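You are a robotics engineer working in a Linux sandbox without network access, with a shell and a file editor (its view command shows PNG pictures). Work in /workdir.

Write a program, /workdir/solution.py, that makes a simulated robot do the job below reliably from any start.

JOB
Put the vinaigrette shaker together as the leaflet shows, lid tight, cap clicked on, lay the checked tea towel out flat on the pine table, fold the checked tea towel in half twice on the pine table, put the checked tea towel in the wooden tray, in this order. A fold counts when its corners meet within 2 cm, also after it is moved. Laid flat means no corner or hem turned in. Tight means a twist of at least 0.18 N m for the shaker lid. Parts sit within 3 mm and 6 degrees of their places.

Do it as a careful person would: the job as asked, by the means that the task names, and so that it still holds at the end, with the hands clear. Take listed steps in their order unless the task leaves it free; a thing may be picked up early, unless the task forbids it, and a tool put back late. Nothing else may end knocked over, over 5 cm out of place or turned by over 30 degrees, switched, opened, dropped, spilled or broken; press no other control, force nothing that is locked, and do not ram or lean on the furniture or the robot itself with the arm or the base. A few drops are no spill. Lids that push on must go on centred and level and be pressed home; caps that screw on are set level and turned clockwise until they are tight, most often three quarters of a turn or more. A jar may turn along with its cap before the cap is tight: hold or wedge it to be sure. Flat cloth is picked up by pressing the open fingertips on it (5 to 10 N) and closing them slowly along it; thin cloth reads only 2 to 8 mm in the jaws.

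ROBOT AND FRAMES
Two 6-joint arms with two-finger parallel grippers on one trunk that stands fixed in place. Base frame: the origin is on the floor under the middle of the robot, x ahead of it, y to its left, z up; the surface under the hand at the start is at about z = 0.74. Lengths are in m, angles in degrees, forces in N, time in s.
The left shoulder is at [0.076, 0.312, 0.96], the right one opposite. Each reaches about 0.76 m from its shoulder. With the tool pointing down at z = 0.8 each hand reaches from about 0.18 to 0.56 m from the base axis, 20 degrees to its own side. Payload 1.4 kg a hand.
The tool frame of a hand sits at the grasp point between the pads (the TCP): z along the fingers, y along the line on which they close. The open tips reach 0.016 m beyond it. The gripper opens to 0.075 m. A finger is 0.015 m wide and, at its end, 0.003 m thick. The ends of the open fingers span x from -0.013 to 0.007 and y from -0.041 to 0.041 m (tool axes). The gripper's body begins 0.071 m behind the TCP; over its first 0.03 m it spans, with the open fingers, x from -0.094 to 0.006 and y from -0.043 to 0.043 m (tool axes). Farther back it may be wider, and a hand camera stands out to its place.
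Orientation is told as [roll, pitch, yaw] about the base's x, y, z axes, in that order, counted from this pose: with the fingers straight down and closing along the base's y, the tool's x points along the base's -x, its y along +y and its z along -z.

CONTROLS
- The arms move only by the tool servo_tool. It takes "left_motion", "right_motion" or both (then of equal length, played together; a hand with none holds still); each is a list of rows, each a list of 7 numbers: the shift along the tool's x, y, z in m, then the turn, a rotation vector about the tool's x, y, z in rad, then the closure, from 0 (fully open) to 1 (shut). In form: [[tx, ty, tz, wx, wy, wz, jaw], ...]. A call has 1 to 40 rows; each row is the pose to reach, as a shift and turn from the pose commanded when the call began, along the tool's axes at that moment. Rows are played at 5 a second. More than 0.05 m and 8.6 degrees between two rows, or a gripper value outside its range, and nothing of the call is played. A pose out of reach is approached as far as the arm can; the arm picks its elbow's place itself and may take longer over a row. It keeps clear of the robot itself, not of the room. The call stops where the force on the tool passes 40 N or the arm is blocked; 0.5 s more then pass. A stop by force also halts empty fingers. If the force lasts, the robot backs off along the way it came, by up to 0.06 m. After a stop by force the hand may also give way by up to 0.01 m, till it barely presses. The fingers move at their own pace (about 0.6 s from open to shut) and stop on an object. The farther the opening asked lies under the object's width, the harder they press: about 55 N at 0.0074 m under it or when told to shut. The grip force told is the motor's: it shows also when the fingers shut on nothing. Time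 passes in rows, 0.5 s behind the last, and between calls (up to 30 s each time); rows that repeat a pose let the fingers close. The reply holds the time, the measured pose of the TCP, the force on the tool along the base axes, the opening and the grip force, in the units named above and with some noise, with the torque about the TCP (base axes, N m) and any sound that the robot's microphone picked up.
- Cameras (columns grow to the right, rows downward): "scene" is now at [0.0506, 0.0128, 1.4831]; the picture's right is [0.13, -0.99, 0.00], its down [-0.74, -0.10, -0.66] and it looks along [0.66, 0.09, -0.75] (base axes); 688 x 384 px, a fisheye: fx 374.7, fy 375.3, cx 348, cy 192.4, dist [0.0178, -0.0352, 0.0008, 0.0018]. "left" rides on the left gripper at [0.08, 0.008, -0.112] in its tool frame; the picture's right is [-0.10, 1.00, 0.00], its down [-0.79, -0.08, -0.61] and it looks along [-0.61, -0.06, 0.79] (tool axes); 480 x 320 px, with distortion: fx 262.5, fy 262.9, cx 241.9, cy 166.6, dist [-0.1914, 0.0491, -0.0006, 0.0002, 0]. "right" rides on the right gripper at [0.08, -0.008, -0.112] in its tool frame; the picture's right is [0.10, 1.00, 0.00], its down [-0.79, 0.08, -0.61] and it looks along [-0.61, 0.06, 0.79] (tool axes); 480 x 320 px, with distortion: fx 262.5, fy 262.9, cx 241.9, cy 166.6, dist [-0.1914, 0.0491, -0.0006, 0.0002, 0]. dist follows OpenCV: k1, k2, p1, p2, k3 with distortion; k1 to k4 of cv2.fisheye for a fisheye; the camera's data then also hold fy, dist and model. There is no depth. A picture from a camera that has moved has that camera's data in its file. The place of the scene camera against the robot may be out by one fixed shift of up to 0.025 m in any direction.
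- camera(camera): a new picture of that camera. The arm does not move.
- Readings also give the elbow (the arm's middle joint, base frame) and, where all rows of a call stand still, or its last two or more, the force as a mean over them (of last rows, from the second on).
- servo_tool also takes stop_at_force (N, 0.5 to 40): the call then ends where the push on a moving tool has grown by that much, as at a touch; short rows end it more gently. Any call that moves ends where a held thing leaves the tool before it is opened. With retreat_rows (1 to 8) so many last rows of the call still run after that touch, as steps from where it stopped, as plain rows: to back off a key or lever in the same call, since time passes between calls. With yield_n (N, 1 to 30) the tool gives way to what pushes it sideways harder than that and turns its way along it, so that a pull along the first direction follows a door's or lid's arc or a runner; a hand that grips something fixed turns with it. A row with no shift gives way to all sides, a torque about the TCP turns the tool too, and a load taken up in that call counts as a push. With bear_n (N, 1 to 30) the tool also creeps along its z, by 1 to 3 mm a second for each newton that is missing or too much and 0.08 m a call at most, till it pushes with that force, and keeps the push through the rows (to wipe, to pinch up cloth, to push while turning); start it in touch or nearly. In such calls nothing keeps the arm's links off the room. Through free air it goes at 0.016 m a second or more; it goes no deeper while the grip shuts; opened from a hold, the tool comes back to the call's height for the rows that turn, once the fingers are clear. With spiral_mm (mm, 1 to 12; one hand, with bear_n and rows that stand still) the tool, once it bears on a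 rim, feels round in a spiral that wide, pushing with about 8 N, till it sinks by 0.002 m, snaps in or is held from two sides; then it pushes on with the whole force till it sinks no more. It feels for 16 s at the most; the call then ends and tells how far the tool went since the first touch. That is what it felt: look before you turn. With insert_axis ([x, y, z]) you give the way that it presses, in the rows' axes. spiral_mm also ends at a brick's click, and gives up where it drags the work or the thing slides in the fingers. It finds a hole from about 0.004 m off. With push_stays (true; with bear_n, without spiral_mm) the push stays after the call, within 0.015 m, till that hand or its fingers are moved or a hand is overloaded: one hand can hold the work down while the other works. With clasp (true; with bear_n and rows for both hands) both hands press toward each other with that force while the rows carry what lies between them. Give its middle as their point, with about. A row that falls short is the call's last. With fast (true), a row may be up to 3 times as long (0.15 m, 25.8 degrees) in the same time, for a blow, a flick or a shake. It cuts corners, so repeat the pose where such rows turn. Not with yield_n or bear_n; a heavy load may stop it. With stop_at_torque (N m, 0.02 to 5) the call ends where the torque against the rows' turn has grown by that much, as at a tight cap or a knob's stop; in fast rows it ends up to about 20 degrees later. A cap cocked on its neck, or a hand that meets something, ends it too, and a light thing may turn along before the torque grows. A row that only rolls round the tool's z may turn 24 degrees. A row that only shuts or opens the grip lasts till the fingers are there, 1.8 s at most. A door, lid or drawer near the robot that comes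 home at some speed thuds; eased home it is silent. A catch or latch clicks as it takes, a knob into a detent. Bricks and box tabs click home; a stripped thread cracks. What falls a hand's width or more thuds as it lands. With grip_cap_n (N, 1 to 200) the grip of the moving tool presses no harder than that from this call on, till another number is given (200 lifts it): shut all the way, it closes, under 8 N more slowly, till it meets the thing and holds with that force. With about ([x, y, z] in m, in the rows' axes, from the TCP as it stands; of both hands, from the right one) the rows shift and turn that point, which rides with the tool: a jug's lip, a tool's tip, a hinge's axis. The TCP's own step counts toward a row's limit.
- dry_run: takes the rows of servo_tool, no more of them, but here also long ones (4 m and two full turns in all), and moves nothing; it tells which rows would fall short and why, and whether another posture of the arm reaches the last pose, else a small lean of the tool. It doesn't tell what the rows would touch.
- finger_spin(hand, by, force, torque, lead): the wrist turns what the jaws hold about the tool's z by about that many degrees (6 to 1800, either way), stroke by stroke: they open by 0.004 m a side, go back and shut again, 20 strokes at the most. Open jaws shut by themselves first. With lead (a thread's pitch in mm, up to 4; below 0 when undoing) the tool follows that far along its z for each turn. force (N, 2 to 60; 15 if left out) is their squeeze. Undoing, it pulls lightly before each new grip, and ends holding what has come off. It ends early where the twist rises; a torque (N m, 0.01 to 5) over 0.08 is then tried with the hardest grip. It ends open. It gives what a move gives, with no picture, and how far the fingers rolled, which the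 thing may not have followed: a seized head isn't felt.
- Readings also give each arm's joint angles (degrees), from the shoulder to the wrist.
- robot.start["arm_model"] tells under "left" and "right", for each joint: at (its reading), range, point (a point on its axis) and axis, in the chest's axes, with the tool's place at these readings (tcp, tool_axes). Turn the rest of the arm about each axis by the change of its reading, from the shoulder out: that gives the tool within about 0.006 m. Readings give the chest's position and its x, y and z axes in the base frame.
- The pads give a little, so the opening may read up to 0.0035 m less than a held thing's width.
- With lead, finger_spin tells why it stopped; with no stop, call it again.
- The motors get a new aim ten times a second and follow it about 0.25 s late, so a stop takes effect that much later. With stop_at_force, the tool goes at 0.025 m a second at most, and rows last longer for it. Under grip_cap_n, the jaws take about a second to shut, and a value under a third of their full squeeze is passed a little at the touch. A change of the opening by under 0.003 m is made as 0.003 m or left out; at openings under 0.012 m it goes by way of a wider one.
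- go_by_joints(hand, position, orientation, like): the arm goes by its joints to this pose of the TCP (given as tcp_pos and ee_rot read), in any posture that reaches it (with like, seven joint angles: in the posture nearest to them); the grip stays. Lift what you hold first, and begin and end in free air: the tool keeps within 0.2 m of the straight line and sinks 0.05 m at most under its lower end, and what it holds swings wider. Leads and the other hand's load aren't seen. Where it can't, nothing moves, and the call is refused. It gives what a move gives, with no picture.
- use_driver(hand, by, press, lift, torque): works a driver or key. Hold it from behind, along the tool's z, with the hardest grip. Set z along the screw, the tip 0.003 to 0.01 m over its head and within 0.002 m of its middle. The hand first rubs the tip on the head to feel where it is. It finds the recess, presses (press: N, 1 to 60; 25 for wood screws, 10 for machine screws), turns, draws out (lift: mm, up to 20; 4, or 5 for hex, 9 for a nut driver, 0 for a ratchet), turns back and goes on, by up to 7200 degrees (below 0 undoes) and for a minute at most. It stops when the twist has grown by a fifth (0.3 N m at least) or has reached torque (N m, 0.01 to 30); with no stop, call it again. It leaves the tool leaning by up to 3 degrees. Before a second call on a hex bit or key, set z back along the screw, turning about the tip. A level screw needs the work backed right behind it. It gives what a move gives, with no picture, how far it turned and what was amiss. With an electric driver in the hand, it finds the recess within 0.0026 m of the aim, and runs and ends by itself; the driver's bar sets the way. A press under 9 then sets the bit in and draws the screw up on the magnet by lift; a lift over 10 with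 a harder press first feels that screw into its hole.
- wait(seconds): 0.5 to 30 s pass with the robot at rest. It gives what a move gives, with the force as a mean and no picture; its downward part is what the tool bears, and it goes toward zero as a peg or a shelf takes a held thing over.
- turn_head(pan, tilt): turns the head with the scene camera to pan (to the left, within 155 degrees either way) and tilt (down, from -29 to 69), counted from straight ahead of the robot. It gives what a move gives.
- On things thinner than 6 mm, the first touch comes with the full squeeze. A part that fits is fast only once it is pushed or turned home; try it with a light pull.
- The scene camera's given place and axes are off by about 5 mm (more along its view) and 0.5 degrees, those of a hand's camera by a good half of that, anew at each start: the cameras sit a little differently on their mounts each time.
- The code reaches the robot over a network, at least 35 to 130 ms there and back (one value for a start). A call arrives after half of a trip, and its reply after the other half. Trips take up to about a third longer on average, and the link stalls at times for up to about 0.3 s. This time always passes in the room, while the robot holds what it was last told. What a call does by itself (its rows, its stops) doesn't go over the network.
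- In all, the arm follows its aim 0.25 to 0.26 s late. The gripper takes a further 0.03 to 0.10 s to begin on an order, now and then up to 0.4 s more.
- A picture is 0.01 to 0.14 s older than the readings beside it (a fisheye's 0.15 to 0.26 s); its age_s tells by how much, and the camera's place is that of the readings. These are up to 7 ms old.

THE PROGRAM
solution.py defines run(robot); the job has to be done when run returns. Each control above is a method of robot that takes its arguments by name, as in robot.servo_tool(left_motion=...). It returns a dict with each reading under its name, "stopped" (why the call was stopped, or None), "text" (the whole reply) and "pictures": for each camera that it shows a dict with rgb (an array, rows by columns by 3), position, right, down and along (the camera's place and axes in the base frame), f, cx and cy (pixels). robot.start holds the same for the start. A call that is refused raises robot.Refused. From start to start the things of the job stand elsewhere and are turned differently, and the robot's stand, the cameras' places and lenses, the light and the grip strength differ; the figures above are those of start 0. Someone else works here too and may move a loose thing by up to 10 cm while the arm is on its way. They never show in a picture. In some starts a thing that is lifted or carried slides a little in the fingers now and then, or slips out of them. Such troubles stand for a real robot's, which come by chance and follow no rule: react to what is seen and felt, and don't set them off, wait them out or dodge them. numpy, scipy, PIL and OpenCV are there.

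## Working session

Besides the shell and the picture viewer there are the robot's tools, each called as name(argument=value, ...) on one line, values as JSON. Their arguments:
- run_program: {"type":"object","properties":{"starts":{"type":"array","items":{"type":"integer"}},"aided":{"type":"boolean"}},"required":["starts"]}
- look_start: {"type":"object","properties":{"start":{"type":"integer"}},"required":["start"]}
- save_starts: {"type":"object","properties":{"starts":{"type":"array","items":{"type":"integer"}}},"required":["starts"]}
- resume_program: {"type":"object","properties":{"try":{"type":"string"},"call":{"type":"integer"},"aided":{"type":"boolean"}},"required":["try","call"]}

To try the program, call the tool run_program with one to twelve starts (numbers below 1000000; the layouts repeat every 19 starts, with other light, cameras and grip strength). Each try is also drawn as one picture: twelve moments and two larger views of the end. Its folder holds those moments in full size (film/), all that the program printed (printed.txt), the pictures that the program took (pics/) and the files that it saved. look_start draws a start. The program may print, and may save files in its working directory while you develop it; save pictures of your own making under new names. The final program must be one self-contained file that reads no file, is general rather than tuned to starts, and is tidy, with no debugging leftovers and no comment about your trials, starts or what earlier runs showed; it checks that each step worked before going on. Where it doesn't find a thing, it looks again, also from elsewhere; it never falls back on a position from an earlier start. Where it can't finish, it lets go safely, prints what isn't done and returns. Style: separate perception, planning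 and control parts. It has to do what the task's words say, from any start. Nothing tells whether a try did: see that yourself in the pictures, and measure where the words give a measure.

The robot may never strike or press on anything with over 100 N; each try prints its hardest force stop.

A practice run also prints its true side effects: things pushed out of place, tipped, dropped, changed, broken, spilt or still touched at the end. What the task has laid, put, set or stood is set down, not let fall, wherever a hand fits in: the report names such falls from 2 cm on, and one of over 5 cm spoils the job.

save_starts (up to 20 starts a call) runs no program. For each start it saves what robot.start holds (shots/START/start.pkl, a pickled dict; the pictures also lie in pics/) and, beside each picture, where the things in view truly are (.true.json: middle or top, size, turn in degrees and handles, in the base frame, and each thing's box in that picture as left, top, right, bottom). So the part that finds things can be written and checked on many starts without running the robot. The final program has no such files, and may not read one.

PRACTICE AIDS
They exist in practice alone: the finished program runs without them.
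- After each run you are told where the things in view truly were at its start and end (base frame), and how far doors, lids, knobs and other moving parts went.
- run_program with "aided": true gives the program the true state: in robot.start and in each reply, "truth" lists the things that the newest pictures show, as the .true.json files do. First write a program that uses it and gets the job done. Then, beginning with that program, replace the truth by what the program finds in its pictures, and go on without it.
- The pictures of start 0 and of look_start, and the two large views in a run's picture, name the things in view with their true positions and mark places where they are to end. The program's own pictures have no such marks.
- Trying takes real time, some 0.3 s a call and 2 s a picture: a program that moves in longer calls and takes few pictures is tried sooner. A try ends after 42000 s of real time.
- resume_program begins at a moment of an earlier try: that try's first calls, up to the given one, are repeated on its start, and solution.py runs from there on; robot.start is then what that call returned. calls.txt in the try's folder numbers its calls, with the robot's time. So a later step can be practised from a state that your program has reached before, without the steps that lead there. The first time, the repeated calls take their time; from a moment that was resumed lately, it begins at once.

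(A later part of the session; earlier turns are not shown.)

```bash
cd /workdir/dev; cat src/26_cloth.py; cat ch.py; cat ch2.py
```

```text
CLOTH = Grid((0.15, 0.72), (-0.76, 0.5), 0.002)
CLOTH_LEVEL = TABLE + 0.002
CHECK = 0.04
OPEN, HALVED, QUARTERED = (0.361, 0.5), (0.363, 0.249), (0.183, 0.253)


@dataclass
class Corner:
    """A corner of the cloth's outline: its tip, its bisector and the angle between its sides.

    It is `sound` if it lies flat and the stripes run along its sides, so that it is one of the towel's own.
    """
    tip: np.ndarray
    inward: np.ndarray
    angle: float = 180
    sound: bool = False


def contour_of(mask, grid):
    """The outline of a mask, anticlockwise, with a point every millimetre."""
    contours, _ = cv2.findContours(mask.astype(np.uint8), cv2.RETR_EXTERNAL, cv2.CHAIN_APPROX_NONE)
    if not contours or cv2.contourArea(max(contours, key=len)) * grid.cell ** 2 < 4e-4:
        return np.zeros((0, 2))
    points = ndimage.gaussian_filter1d(grid.place(max(contours, key=len)[:, 0, ::-1]), 1.2, axis=0, mode="wrap")
    points = np.vstack([points, points[:1]])
    marks = np.r_[0, np.cumsum(norm(np.diff(points, axis=0)))]
    points = np.array([np.interp(np.arange(0, marks[-1], 0.001), marks, column) for column in points.T]).T
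    return points if cross2(points, np.roll(points, -1, 0)).sum() > 0 else points[::-1]


def line_through(points):
    """A point on the line that fits the points best, and its direction from first to last."""
    way = np.linalg.svd(points - points.mean(0), full_matrices=False)[2][0]
    return points.mean(0), way * np.sign(way @ (points[-1] - points[0]))


def corners_of(contour, reach=35, bluntest=130):
    """The jutting corners of a contour, judged by `reach` millimetres of each side."""
    if len(contour) < 3 * reach:
        return []
    back, ahead = (unit(np.roll(contour, shift, 0) - contour) for shift in (reach, -reach))
    angles = np.degrees(np.arctan2(cross2(ahead, back), (ahead * back).sum(1))) % 360
    corners = []
    for index in np.flatnonzero((angles == ndimage.minimum_filter1d(angles, reach + 1, mode="wrap")) & (angles < bluntest)):
        (a, u), (b, v) = (line_through(contour.take(index + way * np.arange(6, reach + 1), 0, mode="wrap"))
                          for way in (1, -1))
        tip = a + u * cross2(b - a, v) / max(cross2(u, v), 1e-6)
        if norm(tip - contour[index]) > 0.008:
            tip, u, v = contour[index], ahead[index], back[index]
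        corners.append(Corner(vec(tip, TABLE), vec(unit(u + v), 0), angle_between(u, v)))
    return corners


def checks_in(red, mask, grid):
    """The middles of the red squares in which the towel's stripes cross."""
    red = ndimage.gaussian_filter(red, 0.0028 / grid.cell)
    peaks = np.argwhere((red == ndimage.maximum_filter(red, round(0.016 / grid.cell) | 1)) & mask & (red > 0.2))
    peaks = peaks[((peaks > 0) & (peaks < np.array(red.shape) - 1)).all(1)]
    if not len(peaks):
        return np.zeros((0, 2))
    peaks = peaks[red[tuple(peaks.T)] > 0.62 * np.percentile(red[tuple(peaks.T)], 80)]
    middle = red[tuple(peaks.T)]
    sides = np.array([[red[tuple((peaks + way * step).T)] for step in np.eye(2, dtype=int)] for way in (-1, 1)])
    return grid.place(peaks + ((sides[1] - sides[0]) / np.maximum(4 * middle - 2 * sides.sum(0), 1e-6)).T)


class Weave:
    """A run of checks that belong to one unbroken piece of the cloth, grown from one of them.

    `weft` holds their places on the cloth itself and `points` those on the table.
    """

    def __init__(self, checks, seed, yaw, slack=0.007):
        self.weft, self.points = np.zeros((0, 2)), np.zeros((0, 2))
        if not len(checks):
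            return
        tree, self.axes = cKDTree(checks), np.array([heading(yaw)[:2], heading(yaw + 90)[:2]])
        taken = {(0, 0): tree.query(seed[:2])[1]}
        while len(taken) > len(self.points):
            self.weft, self.points = CHECK * np.array(list(taken)), checks[list(taken.values())]
            for cell in sorted({(i + a, j + b) for i, j in taken for a, b in ((1, 0), (-1, 0), (0, 1), (0, -1))} - set(taken)):
                miss, index = tree.query(self.place(CHECK * vec(cell)))
                if miss < slack and index not in taken.values():
                    taken[cell] = index

    def _near(self, spot):
        """The affine map from the cloth to the table that holds about a spot on the cloth."""
        offsets = self.weft - spot
        weights = 1 / (1 + (norm(offsets) / 0.05) ** 4)
        design = np.c_[offsets, np.ones(len(offsets))]
        stiff = np.diag([1, 1, 0]) * 2e-4 * weights.max()
        return np.linalg.solve(design.T * weights @ design + stiff,
                               design.T * weights @ self.points + stiff[:, :2] @ self.axes)

    def place(self, spot):
        """Where a spot of the cloth lies on the table."""
        return self._near(spot)[2]

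    def spot(self, place):
        """Which spot of the cloth lies at a place on the table."""
        spot = self.weft[np.argmin(norm(self.points - place[:2]))]
        for _ in range(2):
            local = self._near(spot)
            spot = spot + np.linalg.solve(local[:2].T, place[:2] - local[2])
        return spot


class Cloth:
    """The towel as one view shows it, taken to lie on the table."""

    def __init__(self, view, layout, grid=CLOTH):
        colours = Colours(view)
        self.grid, self.eye, self.mask = grid, view.pose.p, layout.towel(view, grid)
        self.contour = contour_of(self.mask, grid)
        self.checks = checks_in(view.from_above(colours.red, grid, CLOTH_LEVEL), self.mask, grid)
        shown = view.from_above((~colours.dark).astype(np.float32), grid) > 0.9
        shown[[0, -1]] = shown[:, [0, -1]] = False
        self.shown = grown(shown, -round(0.006 / grid.cell))
        self.corners = [replace(corner, sound=self._sound(corner)) for corner in corners_of(self.contour) if self.shows(corner.tip[None])[0]]

    def _sound(self, corner):
        near, yaw = self.checks[norm(self.checks - (corner.tip + corner.inward * 0.045)[:2]) < 0.065], bearing(corner.inward) + 45
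        return (abs(corner.angle - 92) < 25 and len(Weave(near, corner.tip + corner.inward * 0.035, yaw).points) > 3
                and abs(weave_yaw(near, yaw) - yaw) < 14)

    def run_to(self, corner):
        """The unbroken run of checks that ends at a corner."""
        return Weave(self.checks, corner.tip + corner.inward * 0.035, bearing(corner.inward) + 45)

    def shows(self, points):
        """Which of the points are in the picture and not behind a gripper."""
        return ndimage.map_coordinates(self.shown, self.grid.cells(points).T, order=0)

    def raised(self, point, z):
        """Where that which shows at a point of the table is if it has this height."""
        return point + (self.eye - point) * (z - point[2]) / (self.eye[2] - point[2])

    def corner_near(self, guess, within):
        """The corner that is most like an expected one, or None."""
        return best((norm(corner.tip - guess.tip) + angle_between(corner.inward, guess.inward) / 3000, corner)
                    for corner in self.corners
                    if norm(corner.tip - guess.tip) < within and angle_between(corner.inward, guess.inward) < 60)

    def edge_offset(self, start, along, outward, span, within=0.02):
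        """How far the outline lies outward of an expected edge, over a span of its length; or None."""
        offsets = self.contour - start[:2]
        course = unit(np.roll(self.contour, -5, 0) - np.roll(self.contour, 5, 0))
        on_edge = (abs(offsets @ along[:2] - np.mean(span)) < np.ptp(span) / 2) & (abs(offsets @ outward[:2]) < within)
        on_edge &= (cross2(outward, course) > 0.85) & self.shows(self.contour)
        return np.median(offsets[on_edge] @ outward[:2]) if on_edge.sum() > 8 else None

    def tip_toward(self, way, near=None, within=1.0):
        """The part of the outline that juts out farthest this way, or None."""
        points = self.contour if near is None else self.contour[norm(self.contour - near[:2]) < within]
        if not len(points):
            return None
        tip = vec(points[np.argmax(points @ way[:2])], TABLE)
        cells = self.grid.points(TABLE)[self.mask]
        return Corner(tip, unit(cells[norm(cells - tip) < 0.035].mean(0) - tip))

    def corner_toward(self, way, near=None, within=1.0):
        """The corner that points this way; failing that the outline's blunt tip; or None."""
        tip = self.tip_toward(way, near, within)
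        return tip and (self.corner_near(Corner(tip.tip, -way), 0.03) or tip)

    def step(self, near, yaw):
        """The outermost corners of layers whose hems run from about a point at the bearing `yaw` and to the left of that."""
        tips = [self.tip_toward(heading(yaw + way), near, 0.06) for way in (-114, -156)]
        if None in tips:
            raise Trouble("the towel is not where it was")
        return np.array([tip.tip for tip in tips])

    def own_corner(self, near, yaw, phase):
        """The corner of the top one of such layers, from its checks."""
        weave = Weave(self.checks, near + heading(yaw + 45) * 0.06, yaw)
        if len(weave.points) < 3:
            return near
        spot = weave.spot(near) + 0.006
        return vec(weave.place(spot + wrap(phase - spot, CHECK)), TABLE)

    def top(self):
        """The largest run of checks, which is that of the layer on top."""
        weaves, seeds = [Weave(self.checks[:0], None, 0)], self.checks
        while len(seeds) > 3 and len(weaves) < 9:
            seed = seeds[np.argmin(norm(seeds - seeds.mean(0)))]
            weaves.append(Weave(self.checks, seed, weave_yaw(self.checks[norm(self.checks - seed) < 0.065], 0), 0.005))
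            seeds = seeds[cKDTree(weaves[-1].points).query(seeds)[0] > 0]
        return max(weaves, key=lambda weave: len(weave.points))


def weave_yaw(checks, about):
    """The bearing of the stripes that run nearest to the bearing `about`."""
    pairs = cKDTree(checks).query_pairs(1.15 * CHECK, output_type="ndarray")
    steps = (checks[pairs[:, 1]] - checks[pairs[:, 0]]) @ (1, 1j)
    return about + wrap(np.angle((steps ** 4).sum(), deg=True) / 4 - about, 90)


class Sheet:
    """Cloth that lies as a rectangle, open or folded, measured on the weave of its top layer."""

    def __init__(self, cloth, yaw):
        if len(cloth.checks) < 9:
            raise Trouble("the towel's checks do not show")
        self.cloth, self.yaw = cloth, weave_yaw(cloth.checks, yaw)
        self.weave = Weave(cloth.checks, cloth.checks.mean(0), self.yaw)
        rim = np.array([self.weave.spot(point) for point in cloth.contour[::3]])
        low, high = np.percentile(rim, (4, 96), axis=0)
        shares = (2 * rim - low - high) / (high - low)
        low, high = np.array([[np.median(rim[side * shares[:, axis] >= abs(shares).max(1), axis]) for axis in (0, 1)]
                              for side in (-1, 1)])
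        self.middle, self.size = (low + high) / 2, high - low
        self.rim, self.phase = rim - self.middle, low % CHECK

    def at(self, along, across):
        """Where the spot lies that is so far from the middle, along the stripes of `yaw` and to their left."""
        return vec(self.weave.place(self.middle + (along, across)), TABLE)

    def half(self, axis):
        """Half of the sheet's true length along one of its axes."""
        end = np.eye(2)[axis] * self.size / 2
        return norm(self.at(*end) - self.at(*-end)) / 2

    def corner(self, along, across):
        """The corner that lies to these sides, 1 or -1, of the middle."""
        return Corner(self.at(*self.size / 2 * (along, across)), -heading(self.yaw + bearing((along, across))), 90, True)

    def sides(self):
        """How long the shorter of the two sides along each axis is."""
        tips = np.array([[self.corner(along, across).tip for across in (-1, 1)] for along in (-1, 1)])
        return vec(*(norm(np.diff(tips, axis=axis)).min() for axis in (0, 1)))

    def extents(self):
        """The outline's size along both axes, once at each end. Layers that are shifted or askew change it."""
        extents = np.zeros((2, 2))
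        for end, axis in np.ndindex(2, 2):
            inside = self.size[1 - axis] / 2 + (2 * end - 1) * self.rim[:, 1 - axis]
            edges = self.rim[(inside > 0.015) & (inside < 0.06), axis]
            extents[end, axis] = np.median(edges[edges >= edges.mean()]) - np.median(edges[edges <= edges.mean()])
        return extents

    def imbalance(self, cloth, ridge):
        """How much more of a hem lies to the left of a ridge than to its right, by the checks beside it in a close view."""
        inside, aside = rotation(-UP * self.yaw)[:2, :2] @ (cloth.checks - ridge[:2]).T
        phases = np.exp(2j * np.pi * (aside + self.middle[1]) / CHECK)
        left, right = (phases[(abs(side * aside - 0.057) < 0.023) & (abs(inside) < 0.03)].sum() for side in (1, -1))
        return np.angle(left * right) / (2 * np.pi) * CHECK if left and right else 0.0

    def raggedness(self):
        """How far the outline falls short of the rectangle at most, at a side or at a corner."""
        corners = np.array(list(itertools.product((-0.5, 0.5), repeat=2))) * self.size
        return max(-(abs(self.rim) - self.size / 2).max(1).min(), cKDTree(self.rim).query(corners)[0].max())

    def seen_again(self, spot, cloth):
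        """Where a spot, counted from the middle, lies in a closer view of the cloth; None if that view differs."""
        if len(cloth.checks) < 4:
            return None
        misses, matches = cKDTree(cloth.checks).query(self.weave.points)
        anchor = np.argmin(norm(self.weave.points - self.at(*spot)[:2]) + 2 * misses)
        weave = Weave(cloth.checks, cloth.checks[matches[anchor]], self.yaw)
        if len(weave.points) < 4 or misses[anchor] > 0.024:
            return None
        return vec(weave.place(self.middle + spot - self.weave.weft[anchor]), TABLE)


def find_mouth(view, guess, yaw):
    """Where a ruck opens in a hem that runs at the bearing `yaw`, seen from outside the hem; None if it does not open."""
    along, across = heading(yaw), heading(yaw + 90)
    places, depths, colours = np.arange(-0.034, 0.034, 0.001), np.arange(-0.02, 0.03, 0.0005), Colours(view)
    pixels = view.project(guess + places[:, None, None] * along + depths[:, None] * across)
    edge = depths[np.argmax((sample(colours.cloth, pixels) > 0.45) | (sample(colours.red, pixels) > 0.25), axis=1)]
    hem = np.linspace(np.median(edge[:5]), np.median(edge[-5:]), len(edge))
    depth = ndimage.median_filter(edge - hem, 3)
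    notch = np.maximum(depth - depth.max() + 0.0025, 0)
    trace("mouth", mm(depth)[::2], mm(hem.mean()), mm(np.average(places, weights=notch))); keep("mouth", guess, yaw)  #DBG
    return guess + along * np.average(places, weights=notch) + across * np.average(hem, weights=notch) if depth.max() > 0.003 else None


def patch(point, reach=0.1):
    return Grid((point[0] - reach, point[0] + reach), (point[1] - reach, point[1] + reach), 0.001)
import numpy as np,cv2
def sim(paths,Ls,curl,damp,T=3.0,mu=0.25,lb=0.018,n=18,rec=None):
    # paths: (B,K,2) rows at 0.2 s
    B=len(paths); d=(np.array(Ls)/n)[:,None]; dt=2e-4; g=9.81
    x=paths[:,:1,:]+np.stack([np.zeros((B,n+1)),-d*np.arange(n+1)],-1); v=0*x; h=paths[:,0].copy(); h1=h.copy()
    rest=np.zeros((B,n-1)); rest[:,-2]=np.radians(curl); k=4e6; kb=g*lb**3/d**2; fr=[]
    for i in range(-int(1.0/dt),int(T/dt)):
        t=max(i*dt,0)/0.2; j=min(int(t),paths.shape[1]-2); c=paths[:,j]+(paths[:,j+1]-paths[:,j])*min(t-j,1)
        h1+=(c-h1)*dt/0.06; vh=(h1-h)/0.06; h+=vh*dt
        e=np.diff(x,axis=1); l=np.linalg.norm(e,axis=-1); u=e/l[...,None]; nn=np.stack([-u[...,1],u[...,0]],-1); dv=np.diff(v,axis=1)
        a=np.arctan2(u[...,1],u[...,0]); w=(dv*nn).sum(-1)/l
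        m=kb*(np.sin(np.diff(a,axis=1)-rest)+0.02*np.diff(w,axis=1)); M=np.zeros((B,n)); M[:,:-1]+=m; M[:,1:]-=m
        f=(k*(l-d)+300*(dv*u).sum(-1))[...,None]*u-(M/l)[...,None]*nn
        F=np.zeros_like(x); F[:,:-1]+=f; F[:,1:]-=f; F[...,1]-=g; F-=(np.array(damp)[:,None,None] if i>0 else 12)*v
        N=np.maximum(-x[...,1]*2e5-600*v[...,1],0)*(x[...,1]<0); F[...,1]+=N; F[...,0]-=mu*N*np.tanh(v[...,0]/0.01)
        v+=F*dt; v[:,0]=vh; x+=v*dt; x[:,0]=h
        if i>=0 and i%500==0: fr.append(x.copy())
    return np.array(fr)
def draw(fr,names,cols=4):
    ims=[]
    for b in range(fr.shape[1]):
        im=np.full((400,520,3),255,np.uint8)
        for k,f in enumerate(fr[:,b]): cv2.polylines(im,[np.int32(np.c_[(f[:,0]-0.15)*1000,390-f[:,1]*1000])],False,(int(255*k/len(fr)),0,255-int(255*k/len(fr))),1,cv2.LINE_AA)
        for xx in (0.225,0.575): cv2.line(im,(int((xx-.15)*1000),380),(int((xx-.15)*1000),400),(0,160,0),2)
        cv2.putText(im,names[b],(3,14),0,.45,(0,0,0)); ims.append(im)
    while len(ims)%cols: ims.append(ims[0]*0)
    cv2.imwrite('/workdir/view/a.png',np.vstack([np.hstack(ims[i:i+cols]) for i in range(0,len(ims),cols)]))
def pad(p,K=30): return np.array(p+p[-1:]*(K-len(p)))/1000
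if __name__=='__main__':
    tail=[(310,95),(290,60),(270,30),(250,8)]
    w=np.array([(610, 366), (610, 336), (572, 300), (499, 270), (462, 245), (429, 220), (399, 195), (372, 170), (347, 145), (325, 120)]); s=np.r_[0,np.cumsum(np.linalg.norm(np.diff(w,axis=0),axis=1))]
    P={'slow':[(np.interp(q,s,w[:,0]),np.interp(q,s,w[:,1])) for q in np.arange(0,s[-1],16)],
       'quick':[(600,345),(560,320),(522,290),(486,258),(450,226),(414,194),(378,162),(344,128)]+tail,
       'fl1':[(400,350),(448,345),(496,340),(460,308),(434,268),(410,226),(385,185),(355,145)]+tail,
       'fl2':[(390,355),(445,348),(500,340),(460,280),(420,215),(385,175),(350,135)]+tail}
    C=[(n,L,c,dm) for n in P for L,c,dm in ((.3,0,.5),(.3,-140,.5),(.3,-140,3),(.325,-140,1))]
    fr=sim(np.array([pad(P[c[0]]) for c in C]),*zip(*[c[1:] for c in C]),T=3.6); draw(fr,[str(c) for c in C])
from ch import *
import sys
lim=float(sys.argv[1]); rng=np.random.default_rng(0)
V=[(.285,-110,2.),(.32,-110,.6),(.32,-110,2.),(.285,-110,.6)]
def build(z):
    st=z[2:].reshape(-1,2); st=st*np.minimum(1,lim/np.linalg.norm(st,axis=1))[:,None]
    p=np.vstack([z[:2],z[:2]+np.cumsum(st,0)]); return p
mean=np.array([400,360,47,-3,47,-8,-15,-45,-15,-45,-20,-42,-25,-35.]); sd=np.array([20,8]+[14]*12)*1.
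def cost(Z,show=False):
    P=[build(z) for z in Z]; paths=np.array([pad(list(map(tuple,p)),12) for p in P for v in V]); a=np.array(V*len(Z))
    fr=sim(paths,a[:,0],a[:,1],a[:,2],T=1.7); x=fr[-1]; e=np.diff(x,axis=1)
    back=np.maximum(-e[...,0],0).sum(1); hem=x[:,:,0].max(1); far=fr[...,0].max((0,2))
    k=np.argmax(fr[:,:,-1,1]<0.012,0); f=fr[k,np.arange(len(k))]; d=f[:,-1]-f[:,-3]; ang=np.degrees(np.arctan2(d[:,0],-d[:,1]))
    h=paths[:,-1]; c=back*300+np.maximum(.565-hem,0)*200+np.maximum(far-.605,0)*300+np.maximum(20-ang,0)/8+np.maximum(h[:,1]-.19,0)*100+np.maximum(paths[:,:,0].max(1)-.55,0)*200+np.maximum(.35-paths[:,0,1],0)*300
    if show: draw(fr,[f'{v} {a:.0f}' for v,a in zip(V*len(Z),ang)]); print(np.round(hem,3),np.round(far,3),ang.round(),back.round(3))
    return c.reshape(len(Z),-1).mean(1)
for it in range(9):
    Z=mean+sd*rng.normal(size=(40,14)); Z[0]=mean; c=cost(Z); el=Z[np.argsort(c)[:8]]; mean=el.mean(0); sd=.6*sd+.4*(el.std(0)+1.5)
print(cost([mean],True),build(mean).round().astype(int).tolist())
import shutil; shutil.copy('/workdir/view/a.png',f'/tmp/ch{int(lim)}.png')
```

```bash
cd /workdir/dev; cat a3.py; cat a4.py; cat env.py; grep -n "def spy" -A8 dbg.py; grep -n "def sides" -A12 dbg.py; grep -n "def C" -A4 dbg.py; grep -n "def towel_truth" -A8 dbg.py; cat w4.py; ls ../runs | tail -50 | tr '\n' ' '
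```

```text
from env import *
import re
out=[]
for run in sys.argv[1:]:
  for d in sorted(glob.glob(f'/workdir/runs/{run}_*')):
    r=d.split('/')[-1]
    try: L=load_log(r)
    except Exception as e: continue
    ks=[k for k in L['states'] if k.startswith('laid')]
    if not ks: continue
    layout=unplain(pickle.loads(L['states'][ks[0]][1]))[2][0]
    act='start'
    for l in open(d+'/trace.txt'):
        w=l.split()
        if len(w)<2: continue
        if w[1]=='pass': act=w[3][0]+('A' if w[2]=='1' else 'B')
        elif w[1]=='shown': act='o'+('B' if w[2]=='1' else 'A')+'?'
        elif w[1]=='hang' and act.endswith('?'): act=act[:-1]
        elif w[1]=='patted': act='p'
        elif w[1]=='TROUBLE': act+='T'
        elif w[1]=='laid':
            n=int(w[0][1:-1]); v=[v for v in L['views'] if v.fisheye and v.call<=n][-1]
            cl=Cloth(v,layout); rec=dict(r=r,n=n,act=act,open=float(w[4])); act='d'
            if len(cl.top.points)>=60:
                s=Sheet(cl,0); c=np.array(v.truth['checked tea towel']['own_corners'])
                rec.update(size=s.size,phase=s.phase,middle=s.middle,rim=s.rim,c=np.array([[*(s.weave.spot(p)-s.middle),p[2]-TABLE] for p in c]),rag=s.raggedness(),sides=s.sides(),true=c)
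            out.append(rec)
pickle.dump(out,open('/tmp/laid.pkl','wb'))
for o in out:
    if o['open']>=0.985 and 'size' in o: print(o['r'],o['n'],mm(o['size']),mm(o['phase']),mm(o['middle']%0.04))
from env import *
out=pickle.load(open('/tmp/laid.pkl','rb')); H=np.array([.1795,.25]); last=None
for o in out:
    if o['r']!=last: print('==',o['r']); last=o['r']
    if 'size' not in o:
        if o['act']!='start': print(f"  {o['n']} {o['act']} {o['open']}")
        continue
    sh=[]
    for ax in (0,1):
        cand=[wrap(p-o['middle'][ax],.04)+k*.04 for p in (.0055,-.0055) for k in (-1,0,1)]
        h=o['size'][ax]/2
        def cost(m):
            lo,hi=(-h)-(m-H[ax]),(m+H[ax])-h
            tc=np.minimum(abs(abs(o['c'][:,ax]-m)-H[ax]+.003),.012).sum()
            return min(abs(lo),abs(hi))+3*max(-lo-.003,-hi-.003,0)+.3*tc
        sh.append(min(cand,key=cost))
    c=o['c'].copy(); c[:,:2]-=sh; s=''
    for name,sg in (('NR',(-1,-1)),('NL',(-1,1)),('FL',(1,1)),('FR',(1,-1))):
        k=np.argmax(c[:,:2]@(np.array(sg)/H)); d=mm((H-.003)-c[k,:2]*sg); z=mm(c[k,2])
        s+=f" {name}"+(f"({d[0]},{d[1]},z{z})" if max(d)>9 else '.')
    h=o['size']/2; e=mm([H[0]-h[0]-sh[0],H[0]-h[0]+sh[0],H[1]-h[1]+sh[1],H[1]-h[1]-sh[1]])
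    print(f"  {o['n']} {o['act']} {o['open']}{s} "+' '.join(f'{n}{v}' for n,v in zip(('near','far','left','right'),e) if v>8))
import sys; sys.path.insert(0,'/workdir/dev')
import build, mont, glob, json
open('/tmp/sol_dev.py','w').write(build.source(True)); sys.path.insert(0,'/tmp')
from sol_dev import *
import sol_dev
def show(ims,cols=2,scale=1.0,out='/workdir/view/a.png'): mont.mont([np.ascontiguousarray(i) for i in ims],out,cols,scale)
93:def spy(name,*arms):
94-    for a in arms or [None]: RIG[0].look(a)
95-    trace(name,mm(C()-(0,0,TABLE)),[(mm(a.pose.to_base(TIPS)-a.target.to_base(TIPS)),near_truth(a.pose.to_base(TIPS),0.08)) for a in arms if a])
96-def sides():
97-    c=C(); return 'sides',mm(norm(c-np.roll(c,-1,0))),'diag',mm(norm(c[:2]-c[2:])),'open',TRUTH.get('checked tea towel',{}).get('lies_open'),'top',TRUTH.get('checked tea towel',{}).get('top_z')
98-def uv(way):
99-    c=C(); k=np.argmax(c[:,2]); return 'uv',mm((c-c[k])@np.array([heading(way),heading(way+90)]).T),'z',mm(c[:,2]-TABLE),'max',mm(norm(c[:,None]-c).max())
100-PARTS=[{}]
101-def mark(name,job): checkpoint(name,job.rig,(job.layout,PARTS[0],{a.name:g for a,g in job.grips.items()},job.phase,list(LAYERS)))
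96:def sides():
97-    c=C(); return 'sides',mm(norm(c-np.roll(c,-1,0))),'diag',mm(norm(c[:2]-c[2:])),'open',TRUTH.get('checked tea towel',{}).get('lies_open'),'top',TRUTH.get('checked tea towel',{}).get('top_z')
98-def uv(way):
99-    c=C(); k=np.argmax(c[:,2]); return 'uv',mm((c-c[k])@np.array([heading(way),heading(way+90)]).T),'z',mm(c[:,2]-TABLE),'max',mm(norm(c[:,None]-c).max())
100-PARTS=[{}]
101-def mark(name,job): checkpoint(name,job.rig,(job.layout,PARTS[0],{a.name:g for a,g in job.grips.items()},job.phase,list(LAYERS)))
102-def resume(robot,cls):
103-    rig,(layout,parts,*extra)=restore(robot,BLOBS[min(BLOBS,key=lambda t:abs(t-robot.start['time']))]); PARTS[0]=parts; job=cls(rig,layout,parts.values())
104-    if extra and isinstance(extra[0],dict): job.grips={getattr(rig,n):g for n,g in extra[0].items()}
105-    if len(extra)>2: job.phase=extra[1]; LAYERS[:]=extra[2]
106-    return job
107-def other(job,cls): x=cls(job.rig,job.layout,PARTS[0].values()); x.phase=job.phase; return x
108-RNG=np.random.default_rng(1)
88:def C(): return np.array(TRUTH['checked tea towel']['own_corners']) if 'checked tea towel' in TRUTH else np.zeros((4,3))
89-def mm(v): return (np.asarray(v)*1000).round(0).astype(int).tolist()
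90-def near_truth(p,r=0.06): return {k:mm(d) for k,d in enumerate(C()-p) if norm(d)<r}
91-def gaps():
92-    c=C(); t=TRUTH.get('checked tea towel',{}); return 'c1-c0',mm(c[1]-c[0]),'c2-c3',mm(c[2]-c[3]),'c3-c0',mm(c[3]-c[0]),'max',round(1000*norm(c[:,None]-c).max()),round(1000*norm((c[:,None]-c)[...,:2]).max()),'open',t.get('lies_open'),'top',t.get('top_z')
75:def towel_truth(corner=None):
76-    t = TRUTH.get('checked tea towel')
77-    if not t: return ''
78-    c = np.array(t['own_corners'])
79-    if corner is None: return f"open {t['lies_open']} top {t['top_z']} " + ' '.join(str(x) for x in c)
80-    k = norm((c - corner.tip)[:, :2]).argmin()
81-    return f'c{k} err {((corner.tip - c[k]) * 1000).round(0)}'
82-def towel_held(arm):
83-    RIG[0].look(arm); t = TRUTH.get('checked tea towel')
from env import *
from v9 import mark
ims=[]
for a in sys.argv[3:]:
    r,ns=a.split(':'); r=glob.glob(f'/workdir/runs/{r.replace("_","_start")}')[0].split('/')[-1]; L=load_log(r)
    for n in map(int,ns.split(',')):
        v=[v for v in L['views'] if v.fisheye and v.call<=n][-1]
        im=cv2.resize(mark(v)[0:340,150:580],None,fx=1.4,fy=1.4,interpolation=cv2.INTER_CUBIC)
        cv2.putText(im,f"{r[9:]}:{v.call}",(4,24),0,0.9,(255,255,0),2); ims.append(im)
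show(ims,int(sys.argv[1]),float(sys.argv[2]))
121_start159 122_start159 123_start159 124_start159 125_start159 126_start159 127_start159 128_start159 129_start159 130_start159 131_start159 132_start159 133_start159 134_start159 135_start171 135_start173 135_start175 135_start176 135_start178 135_start179 135_start181 135_start183 135_start184 135_start187 135_start188 135_start189 136_start190 136_start191 136_start192 136_start193 136_start194 136_start197 136_start199 136_start200 136_start201 136_start203 136_start204 136_start205 137_start206 137_start207 137_start208 137_start209 137_start210 137_start211 137_start212 137_start213 137_start214 137_start215 137_start216 137_start217 
```

```bash
cd /workdir/dev; time python3 a3.py 136 137 >/dev/null; python3 a4.py | grep -E "==|B " | cut -c1-110 | awk '/==/{h=substr($2,1,4) substr($2,10); next}{print h,$0}'; grep -h landed ../runs/137_start20[6-9]/trace.txt | cut -c1-20 | tr '\n' ' '
```

```text
136_190   373 oB 0.92 NR(51,76,z10) NL. FL. FR. right9
136_191   377 oB 0.94 NR. NL. FL. FR. 
136_191   624 oB 0.9 NR(29,-5,z4) NL. FL. FR. near39
136_192   403 oB 0.91 NR(39,126,z5) NL. FL. FR. right13
136_192   749 oB 0.92 NR(12,-17,z7) NL(-5,19,z8) FL. FR. 
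136_193   343 oB 0.97 NR. NL(18,-4,z14) FL. FR(9,10,z21) 
136_193   435 aB 0.81 NR(36,14,z12) NL(19,12,z12) FL(19,-1,z11) FR(14,25,z1) near53 left16
136_193   524 bB 0.93 NR(20,-2,z6) NL(12,-4,z9) FL. FR. near14
136_193   587 aB 0.84 NR(3,31,z5) NL(32,15,z17) FL(27,-3,z16) FR(3,13,z1) near38 left31
136_193   660 oB 0.9 NR. NL. FL(26,-3,z9) FR(41,-2,z1) far9
136_193   723 aB 0.97 NR. NL. FL. FR. 
136_194   391 oB 0.96 NR. NL. FL. FR. 
136_194   662 oB 0.94 NR. NL. FL. FR(25,-5,z1) 
136_194   728 aB 0.83 NR(-34,24,z20) NL(41,-3,z12) FL(35,-2,z1) FR(72,-6,z1) far56
136_194   818 aB 0.92 NR. NL. FL(24,-5,z6) FR(30,-10,z1) far19
136_197   311 oB 0.56
136_197   406 oB 0.77 NR. NL(106,53,z8) FL(46,4,z7) FR. near54 left40
136_197   546 oB 0.82 NR. NL. FL. FR(38,100,z6) near11 right55
136_197   613 bB 0.88 NR(6,58,z27) NL. FL. FR(24,94,z5) right38
136_197   678 bB 0.88 NR(12,57,z24) NL. FL. FR(15,65,z11) right45
136_197   747 bB 0.8 NR. NL(10,80,z1) FL(-6,78,z8) FR(67,1,z14) left84
136_199   274 oB 0.89 NR. NL. FL(33,1,z1) FR(14,23,z7) 
136_199   375 aB 0.88 NR. NL(-7,13,z1) FL(24,3,z1) FR(58,0,z1) far17
136_199   445 aB 0.91 NR. NL. FL(25,3,z1) FR(64,5,z1) far14
136_199   492 aB 0.89 NR. NL. FL(25,2,z1) FR(63,4,z1) far16
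136_199   603 oB 0.74 NR(-1,13,z3) NL(37,44,z11) FL(61,10,z6) FR(19,-3,z1) near26 left66
136_199   699 oB 0.87 NR(20,15,z1) NL(17,7,z2) FL. FR(17,-2,z1) near37
136_200   380 oB 0.97 NR. NL. FL. FR. 
136_200   674 oB 0.88 NR. NL(71,-1,z3) FL(41,2,z1) FR. near9
136_200   741 aB 0.9 NR. NL(-1,29,z1) FL(44,10,z1) FR. 
136_201   356 oB 0.93 NR. NL(41,34,z1) FL. FR. near10
136_203   269 oB 0.53
136_203   348 oB 0.9 NR. NL. FL(-21,19,z57) FR. 
136_203   448 aB 0.88 NR(-5,11,z11) NL. FL(53,2,z10) FR. 
136_203   487 bB 0.65
136_203   655 oB 0.66
136_203   734 oB 0.79 NR(26,32,z1) NL(66,-7,z1) FL. FR(-3,10,z6) near23 right31
136_204   453 oB 0.87 NR(27,66,z11) NL(-15,12,z15) FL. FR. 
136_204   517 bB 0.81 NR(41,41,z27) NL(28,9,z2) FL. FR. near39
136_204   589 aB 0.94 NR(5,21,z23) NL. FL. FR. 
136_204   745 aB 0.97 NR. NL. FL. FR. 
136_205   325 oB 0.88 NR(33,7,z1) NL. FL. FR(24,128,z1) right38
136_205   392 aB 0.93 NR(-3,29,z1) NL. FL. FR(2,68,z4) right29
136_205   433 aB 0.91 NR(-1,22,z1) NL. FL. FR(-1,56,z1) right28
136_205   503 bB 0.8 NR(38,20,z24) NL(14,30,z1) FL. FR(2,58,z1) near56 right29
136_205   807 oB 0.91 NR. NL. FL(20,22,z23) FR(61,6,z2) 
137_206   407 oB 0.87 NR. NL(28,-2,z23) FL(58,-6,z1) FR(58,-7,z1) far34
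137_206   498 aB 0.89 NR. NL(65,33,z17) FL(56,1,z1) FR(26,22,z2) far33
137_206   629 oB 0.92 NR(23,-3,z9) NL(23,-5,z13) FL. FR(2,29,z23) near10
137_207   359 oB 0.98 NR. NL. FL. FR. 
137_208   288 oB 0.77
137_208   369 oB 0.84
137_208   461 oB 0.7
137_208   637 oB 0.71 NR(11,-5,z13) NL(147,82,z1) FL(47,-2,z8) FR. near71
137_209   357 oB 0.9 NR(15,34,z1) NL. FL. FR(55,11,z1) right30
137_209   487 aB 0.93 NR. NL. FL(55,7,z1) FR(33,1,z1) far20
137_209   529 aB 0.98 NR. NL. FL. FR(17,3,z1) 
137_210   650 oB 0.97 NR. NL. FL. FR. 
137_211   384 oB 0.84 NR(63,-7,z12) NL. FL. FR(5,34,z6) near33 right28
137_212   349 oB 0.95 NR. NL(10,-2,z16) FL. FR(65,38,z1) 
137_212   393 aB 0.95 NR. NL(5,13,z23) FL(20,-2,z1) FR(16,4,z7) 
137_212   554 aB 0.96 NR. NL. FL. FR(41,27,z1) 
137_214   647 oB 0.93 NR. NL(33,27,z1) FL. FR. 
137_215   527 oB 0.82 NR. NL(76,15,z12) FL(34,169,z6) FR. left60
137_215   575 bB 0.74 NR(16,-5,z3) NL(75,22,z4) FL(47,167,z16) FR. near42 left56
137_215   659 oB 0.94 NR. NL(50,-2,z21) FL. FR. 
137_216   397 oB 0.96 NR. NL(-1,11,z25) FL. FR. 
137_217   374 oB 0.8 NR(51,57,z3) NL. FL. FR(3,69,z1) right71
[399] landed [[227,  [440] landed [[252,  [490] landed [[250,  [530] landed [[235,  [621] landed [[211,  [351] landed [[581,  [468] landed [-2, -1 [280] landed [[256,  [361] landed [[269,  [452] landed [[496,  [629] landed [[421,  [349] landed [[545,  [401] landed [[562,  [478] landed [[550,  [520] landed [[571,  [615] landed [0, 0,  
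real	0m55.217s
user	0m53.468s
sys	0m2.107s
```

```bash
cd /workdir/dev; cat a5.py; python3 a5.py 136 137 | cut -c1-150 | head -120
```

```text
from env import *
import re,subprocess
res={}
for l in subprocess.run('python3 a4.py',shell=True,capture_output=True,text=True).stdout.splitlines():
    if l.startswith('=='): r=l[3:]
    else: res.setdefault(r,[]).append((int(l.split()[0]),l))
rows=[]
for run in sys.argv[1:]:
  for d in sorted(glob.glob(f'/workdir/runs/{run}_*')):
    r=d.split('/')[-1]; L=load_log(r,False); ks=[k for k in L['states'] if k.startswith('laid')]
    layout=unplain(pickle.loads(L['states'][ks[0]][1]))[2][0]; pl=plan_spread(layout); dp=pl.centre[0]+room_beyond(layout,pl)
    for l in open(d+'/trace.txt'):
        w=l.split()
        if len(w)>1 and w[1]=='hang':
            n=int(w[0][1:-1]); c=np.array([float(x) for x in re.findall(r'-?\d+',l.split('hang')[1])[:12]]).reshape(4,3)/1000+(0,0,TABLE); c=c[np.argsort(c[:,2])]
            lo,hi=c[:2][np.argsort(c[:2,1])],c[2:][np.argsort(c[2:,1])]
            after=next((x for m,x in res[r] if m>n),'')
            rows.append((hi[0,0]>0.4,f"{r[9:]}:{n} run {mm(dp-pl.centre[0]-.175+.012)} hi x{mm(hi[:,0])} z{mm(hi[:,2]-TABLE)} lo x{mm(lo[:,0])} z{mm(lo[:,2]-TABLE)} len {mm(norm(lo[0]-lo[1]))}{after}"))
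for _,s in sorted(rows): print(s.replace(',',''))
190:394 run 28 hi x[158 177] z[373 377] lo x[159 162] z[50 40] len 427  406 aA 0.96 NR. NL. FL. FR. 
191:400 run 42 hi x[167 214] z[375 382] lo x[166 164] z[31 60] len 488  413 aA 0.97 NR. NL. FL. FR. 
191:651 run 42 hi x[175 204] z[383 387] lo x[172 180] z[41 53] len 491  663 aA 0.98 NR. NL. FL(-214z11) FR. 
192:430 run 42 hi x[160 203] z[373 371] lo x[169 227] z[49 42] len 485  441 bA 0.99 NR. NL. FL. FR. 
192:774 run 42 hi x[164 201] z[362 379] lo x[152 179] z[31 58] len 472  784 aA 0.98 NR. NL. FL. FR. 
193:388 run 32 hi x[174 180] z[349 378] lo x[158 161] z[29 77] len 490  400 aA 0.93 NR. NL(210z13) FL. FR(1126z1) 
193:475 run 32 hi x[179 160] z[364 377] lo x[160 161] z[53 73] len 486  486 bA 0.91 NR. NL(124z19) FL(318z22) FR(831z1) 
193:546 run 32 hi x[172 156] z[332 378] lo x[190 161] z[35 57] len 492  556 aA 0.93 NR. NL. FL. FR(3031z1) 
193:679 run 32 hi x[164 181] z[354 388] lo x[167 166] z[57 70] len 488  690 bA 0.88 NR. NL. FL(1210z18) FR(5524z1) far30
194:684 run 8 hi x[159 194] z[352 362] lo x[183 158] z[44 52] len 486  695 aA 0.91 NR. NL. FL(101z1) FR(45-1z7) far22
194:749 run 8 hi x[181 169] z[342 361] lo x[165 165] z[59 55] len 492  760 aA 0.95 NR. NL. FL. FR(56-2z1) 
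197:568 run 42 hi x[135 201] z[351 387] lo x[167 197] z[57 60] len 397  579 bA 0.81 NR(645z30) NL(107z15) FL(-625z11) FR(3787z2) far26 right33
197:634 run 42 hi x[139 204] z[354 384] lo x[160 174] z[49 53] len 426  645 bA 0.84 NR(1052z30) NL. FL(-428z9) FR(2894z4) far26 right33
197:698 run 42 hi x[160 198] z[377 377] lo x[212 175] z[67 56] len 376  709 bA 0.82 NR(-179z1) NL. FL. FR(4367z19) right78
199:311 run 42 hi x[188 172] z[364 372] lo x[160 168] z[51 75] len 489  322 bA 0.86 NR. NL. FL(314z5) FR(1126z3) far25
199:398 run 42 hi x[201 201] z[360 373] lo x[161 187] z[73 61] len 481  410 aA 0.85 NR. NL. FL(030z1) FR(1044z2) far32
199:512 run 42 hi x[203 205] z[356 367] lo x[161 212] z[68 63] len 491  524 aA 0.83 NR. NL. FL(241z5) FR(1339z5) far40
199:720 run 42 hi x[172 191] z[361 391] lo x[228 187] z[52 45] len 475  731 aA 0.89 NR. NL. FL. FR(3015z1) far11
200:697 run 42 hi x[171 172] z[385 375] lo x[190 176] z[40 50] len 487  708 bA 0.91 NR. NL. FL(1819z11) FR. far14
200:763 run 42 hi x[171 166] z[375 361] lo x[203 237] z[37 72] len 456  774 aA 0.78 NR. NL(8424z3) FL(3938z1) FR(-212z7) far23 left46
201:392 run 42 hi x[174 208] z[374 374] lo x[182 166] z[57 66] len 482  404 bAT 0.24
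203:395 run 40 hi x[161 148] z[372 384] lo x[219 167] z[43 55] len 478  407 bA 0.88 NR. NL(5317z14) FL. FR. left15
203:561 run 40 hi x[170 185] z[367 381] lo x[161 170] z[107 54] len 379  573 oA 0.7
204:318 run 42 hi x[162 179] z[367 384] lo x[167 161] z[84 66] len 313  329 oA 0.83
204:474 run 42 hi x[177 172] z[382 346] lo x[173 191] z[30 69] len 469  486 aA 0.9 NR(-519z9) NL. FL(118z1) FR. right10
204:538 run 42 hi x[178 174] z[375 388] lo x[161 182] z[54 62] len 467  549 bA 0.92 NR(621z27) NL. FL(614z1) FR. right10
204:654 run 42 hi x[171 170] z[390 362] lo x[162 170] z[40 45] len 472  665 aA 0.92 NR. NL. FL(324z1) FR(14-9z15) 
204:691 run 42 hi x[169 176] z[373 373] lo x[163 178] z[32 49] len 479  702 bA 0.95 NR. NL. FL(-316z2) FR. 
205:346 run 41 hi x[233 172] z[349 379] lo x[187 200] z[35 39] len 470  357 bA 0.91 NR(828z1) NL. FL. FR(-346z1) right32
205:460 run 41 hi x[171 170] z[361 375] lo x[185 163] z[37 36] len 470  471 bA 0.93 NR(202z1) NL. FL. FR(256z1) right29
206:438 run 5 hi x[182 182] z[368 340] lo x[167 161] z[75 109] len 494  449 aA 0.9 NR. NL(18-1z28) FL(3310z1) FR(2718z1) far35
206:528 run 5 hi x[176 202] z[366 334] lo x[161 172] z[68 105] len 491  538 aA 0.89 NR. NL. FL. FR(3037z6) far37
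209:399 run 28 hi x[161 185] z[355 355] lo x[181 163] z[53 63] len 483  411 bA 0.96 NR. NL. FL. FR(265z1) 
211:413 run 42 hi x[188 191] z[358 391] lo x[189 223] z[75 40] len 485  425 bA 0.97 NR. NL. FL. FR. 
212:449 run 36 hi x[154 190] z[363 357] lo x[159 161] z[20 82] len 487  462 aA 0.97 NR. NL. FL. FR(187z19) 
212:699 run 36 hi x[156 180] z[357 374] lo x[186 160] z[103 33] len 482  711 oA 0.88 NR. NL. FL(1819z29) FR(60-13z20) far31
213:365 run 12 hi x[180 171] z[386 365] lo x[206 215] z[48 44] len 483  376 oA 0.97 NR(18-4z1) NL. FL. FR. 
213:419 run 12 hi x[180 185] z[365 370] lo x[183 169] z[29 51] len 497  431 aA 0.98 NR. NL. FL. FR. 
217:406 run 42 hi x[177 171] z[380 375] lo x[171 175] z[43 37] len 488  416 bA 0.99 NR. NL. FL. FR. 
190:363 run 28 hi x[597 578] z[358 370] lo x[574 601] z[45 86] len 473  373 oB 0.92 NR(5176z10) NL. FL. FR. right9
191:367 run 42 hi x[562 585] z[375 377] lo x[569 589] z[100 59] len 472  377 oB 0.94 NR. NL. FL. FR. 
191:613 run 42 hi x[580 600] z[372 359] lo x[602 669] z[118 120] len 475  624 oB 0.9 NR(29-5z4) NL. FL. FR. near39
192:393 run 42 hi x[618 591] z[399 379] lo x[635 643] z[52 92] len 450  403 oB 0.91 NR(39126z5) NL. FL. FR. right13
192:739 run 42 hi x[575 600] z[368 354] lo x[618 627] z[107 59] len 489  749 oB 0.92 NR(12-17z7) NL(-519z8) FL. FR. 
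193:333 run 32 hi x[585 588] z[370 360] lo x[641 632] z[68 39] len 445  343 oB 0.97 NR. NL(18-4z14) FL. FR(910z21) 
193:423 run 32 hi x[576 587] z[381 368] lo x[609 633] z[97 92] len 477  435 aB 0.81 NR(3614z12) NL(1912z12) FL(19-1z11) FR(1425z1) near53 left16
193:513 run 32 hi x[586 573] z[379 358] lo x[634 664] z[100 93] len 456  524 bB 0.93 NR(20-2z6) NL(12-4z9) FL. FR. near14
193:576 run 32 hi x[575 594] z[367 343] lo x[633 628] z[104 88] len 460  587 aB 0.84 NR(331z5) NL(3215z17) FL(27-3z16) FR(313z1) near38 left31
193:650 run 32 hi x[582 578] z[379 357] lo x[615 595] z[77 81] len 484  660 oB 0.9 NR. NL. FL(26-3z9) FR(41-2z1) far9
193:713 run 32 hi x[580 586] z[360 360] lo x[633 612] z[67 96] len 480  723 aB 0.97 NR. NL. FL. FR. 
194:381 run 8 hi x[562 549] z[369 402] lo x[617 585] z[86 77] len 482  391 oB 0.96 NR. NL. FL. FR. 
194:651 run 8 hi x[582 563] z[369 393] lo x[596 584] z[87 84] len 483  662 oB 0.94 NR. NL. FL. FR(25-5z1) 
194:717 run 8 hi x[567 562] z[377 378] lo x[601 558] z[89 57] len 479  728 aB 0.83 NR(-3424z20) NL(41-3z12) FL(35-2z1) FR(72-6z1) far56
194:807 run 8 hi x[559 561] z[358 356] lo x[599 594] z[81 55] len 490  818 aB 0.92 NR. NL. FL(24-5z6) FR(30-10z1) far19
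197:301 run 42 hi x[560 620] z[366 398] lo x[632 595] z[84 344] len 290  311 oB 0.56
197:396 run 42 hi x[561 629] z[352 376] lo x[619 631] z[75 151] len 474  406 oB 0.77 NR. NL(10653z8) FL(464z7) FR. near54 left40
197:536 run 42 hi x[564 590] z[371 374] lo x[642 657] z[135 93] len 369  546 oB 0.82 NR. NL. FL. FR(38100z6) near11 right55
197:603 run 42 hi x[564 608] z[380 361] lo x[620 653] z[141 53] len 386  613 bB 0.88 NR(658z27) NL. FL. FR(2494z5) right38
197:668 run 42 hi x[552 606] z[377 347] lo x[586 638] z[119 39] len 400  678 bB 0.88 NR(1257z24) NL. FL. FR(1565z11) right45
197:736 run 42 hi x[572 591] z[380 349] lo x[579 638] z[104 44] len 371  747 bB 0.8 NR. NL(1080z1) FL(-678z8) FR(671z14) left84
199:264 run 42 hi x[581 588] z[378 357] lo x[658 638] z[100 69] len 486  274 oB 0.89 NR. NL. FL(331z1) FR(1423z7) 
199:364 run 42 hi x[588 592] z[341 372] lo x[626 627] z[90 58] len 481  375 aB 0.88 NR. NL(-713z1) FL(243z1) FR(580z1) far17
199:434 run 42 hi x[581 598] z[372 363] lo x[644 629] z[111 47] len 479  445 aB 0.91 NR. NL. FL(253z1) FR(645z1) far14
199:481 run 42 hi x[580 616] z[367 355] lo x[622 621] z[75 60] len 489  492 aB 0.89 NR. NL. FL(252z1) FR(634z1) far16
199:592 run 42 hi x[584 621] z[374 380] lo x[627 590] z[117 76] len 445  603 oB 0.74 NR(-113z3) NL(3744z11) FL(6110z6) FR(19-3z1) near26 left66
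199:688 run 42 hi x[595 590] z[374 373] lo x[620 649] z[131 91] len 487  699 oB 0.87 NR(2015z1) NL(177z2) FL. FR(17-2z1) near37
200:369 run 42 hi x[617 590] z[366 382] lo x[615 623] z[61 88] len 476  380 oB 0.97 NR. NL. FL. FR. 
200:664 run 42 hi x[598 580] z[374 350] lo x[630 648] z[56 122] len 432  674 oB 0.88 NR. NL(71-1z3) FL(412z1) FR. near9
200:730 run 42 hi x[598 602] z[354 357] lo x[620 637] z[58 112] len 482  741 aB 0.9 NR. NL(-129z1) FL(4410z1) FR. 
201:346 run 42 hi x[577 611] z[355 356] lo x[623 631] z[64 82] len 482  356 oB 0.93 NR. NL(4134z1) FL. FR. near10
203:259 run 40 hi x[586 613] z[359 383] lo x[657 620] z[81 328] len 281  269 oB 0.53
203:337 run 40 hi x[582 606] z[367 363] lo x[620 662] z[81 100] len 475  348 oB 0.9 NR. NL. FL(-2119z57) FR. 
203:436 run 40 hi x[586 595] z[369 368] lo x[635 655] z[107 67] len 473  448 aB 0.88 NR(-511z11) NL. FL(532z10) FR. 
203:475 run 40 hi x[582 597] z[372 372] lo x[670 658] z[137 50] len 388  487 bB 0.65
203:645 run 40 hi x[606 604] z[358 367] lo x[607 665] z[145 57] len 453  655 oB 0.66
203:724 run 40 hi x[602 593] z[355 372] lo x[659 608] z[56 82] len 469  734 oB 0.79 NR(2632z1) NL(66-7z1) FL. FR(-310z6) near23 right31
204:442 run 42 hi x[598 589] z[369 344] lo x[692 628] z[106 81] len 430  453 oB 0.87 NR(2766z11) NL(-1512z15) FL. FR. 
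204:506 run 42 hi x[593 618] z[366 353] lo x[668 629] z[131 82] len 478  517 bB 0.81 NR(4141z27) NL(289z2) FL. FR. near39
204:579 run 42 hi x[595 598] z[363 375] lo x[678 627] z[105 80] len 472  589 aB 0.94 NR(521z23) NL. FL. FR. 
204:735 run 42 hi x[606 597] z[357 344] lo x[604 613] z[68 60] len 476  745 aB 0.97 NR. NL. FL. FR. 
205:315 run 41 hi x[612 574] z[388 373] lo x[566 605] z[108 67] len 370  325 oB 0.88 NR(337z1) NL. FL. FR(24128z1) right38
205:381 run 41 hi x[612 589] z[347 353] lo x[631 621] z[65 51] len 448  392 aB 0.93 NR(-329z1) NL. FL. FR(268z4) right29
205:422 run 41 hi x[616 584] z[359 351] lo x[607 640] z[50 83] len 441  433 aB 0.91 NR(-122z1) NL. FL. FR(-156z1) right28
205:493 run 41 hi x[606 583] z[375 356] lo x[610 607] z[72 104] len 441  503 bB 0.8 NR(3820z24) NL(1430z1) FL. FR(258z1) near56 right29
205:796 run 41 hi x[591 584] z[376 359] lo x[550 623] z[49 120] len 462  807 oB 0.91 NR. NL. FL(2022z23) FR(616z2) 
206:397 run 5 hi x[546 555] z[377 355] lo x[600 574] z[75 28] len 484  407 oB 0.87 NR. NL(28-2z23) FL(58-6z1) FR(58-7z1) far34
206:488 run 5 hi x[545 562] z[391 388] lo x[606 589] z[87 59] len 472  498 aB 0.89 NR. NL(6533z17) FL(561z1) FR(2622z2) far33
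206:619 run 5 hi x[544 580] z[354 329] lo x[620 566] z[72 44] len 455  629 oB 0.92 NR(23-3z9) NL(23-5z13) FL. FR(229z23) near10
207:349 run 40 hi x[605 597] z[354 375] lo x[626 649] z[37 95] len 483  359 oB 0.98 NR. NL. FL. FR. 
208:278 run 37 hi x[596 584] z[366 369] lo x[644 643] z[79 122] len 484  288 oB 0.77
208:359 run 37 hi x[591 564] z[371 372] lo x[643 601] z[90 48] len 492  369 oB 0.84
208:450 run 37 hi x[595 589] z[402 378] lo x[640 627] z[192 64] len 325  461 oB 0.7
208:627 run 37 hi x[593 584] z[382 313] lo x[615 626] z[91 206] len 462  637 oB 0.71 NR(11-5z13) NL(14782z1) FL(47-2z8) FR. near71
209:347 run 28 hi x[589 585] z[373 390] lo x[560 633] z[61 102] len 463  357 oB 0.9 NR(1534z1) NL. FL. FR(5511z1) right30
209:476 run 28 hi x[585 591] z[382 355] lo x[590 622] z[67 80] len 492  487 aB 0.93 NR. NL. FL(557z1) FR(331z1) far20
209:518 run 28 hi x[578 578] z[378 360] lo x[589 598] z[72 76] len 493  529 aB 0.98 NR. NL. FL. FR(173z1) 
210:640 run 42 hi x[568 609] z[379 373] lo x[635 629] z[103 71] len 480  650 oB 0.97 NR. NL. FL. FR. 
211:373 run 42 hi x[581 604] z[377 370] lo x[580 625] z[84 78] len 469  384 oB 0.84 NR(63-7z12) NL. FL. FR(534z6) near33 right28
212:339 run 36 hi x[584 590] z[377 364] lo x[616 597] z[101 59] len 472  349 oB 0.95 NR. NL(10-2z16) FL. FR(6538z1) 
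212:383 run 36 hi x[602 587] z[351 395] lo x[647 612] z[98 70] len 481  393 aB 0.95 NR. NL(513z23) FL(20-2z1) FR(164z7) 
212:543 run 36 hi x[601 603] z[374 364] lo x[629 586] z[84 88] len 479  554 aB 0.96 NR. NL. FL. FR(4127z1) 
214:637 run 42 hi x[587 612] z[363 378] lo x[617 639] z[84 105] len 493  647 oB 0.93 NR. NL(3327z1) FL. FR. 
215:517 run 42 hi x[572 588] z[375 393] lo x[619 613] z[77 150] len 318  527 oB 0.82 NR. NL(7615z12) FL(34169z6) FR. left60
215:564 run 42 hi x[577 588] z[363 393] lo x[595 610] z[86 193] len 326  575 bB 0.74 NR(16-5z3) NL(7522z4) FL(47167z16) FR. near42 left56
215:649 run 42 hi x[575 585] z[362 370] lo x[594 610] z[69 58] len 486  659 oB 0.94 NR. NL(50-2z21) FL. FR. 
216:387 run 39 hi x[569 592] z[382 386] lo x[601 583] z[66 88] len 477  397 oB 0.96 NR. NL(-111z25) FL. FR. 
217:364 run 42 hi x[618 591] z[350 363] lo x[657 606] z[74 49] len 396  374 oB 0.8 NR(5157z3) NL. FL. FR(369z1) right71
```

```bash
cd /workdir/dev; python3 w4.py 3 0.8 137_206:399,490,621 137_209:349,478,520
```

```text
(no output)
```

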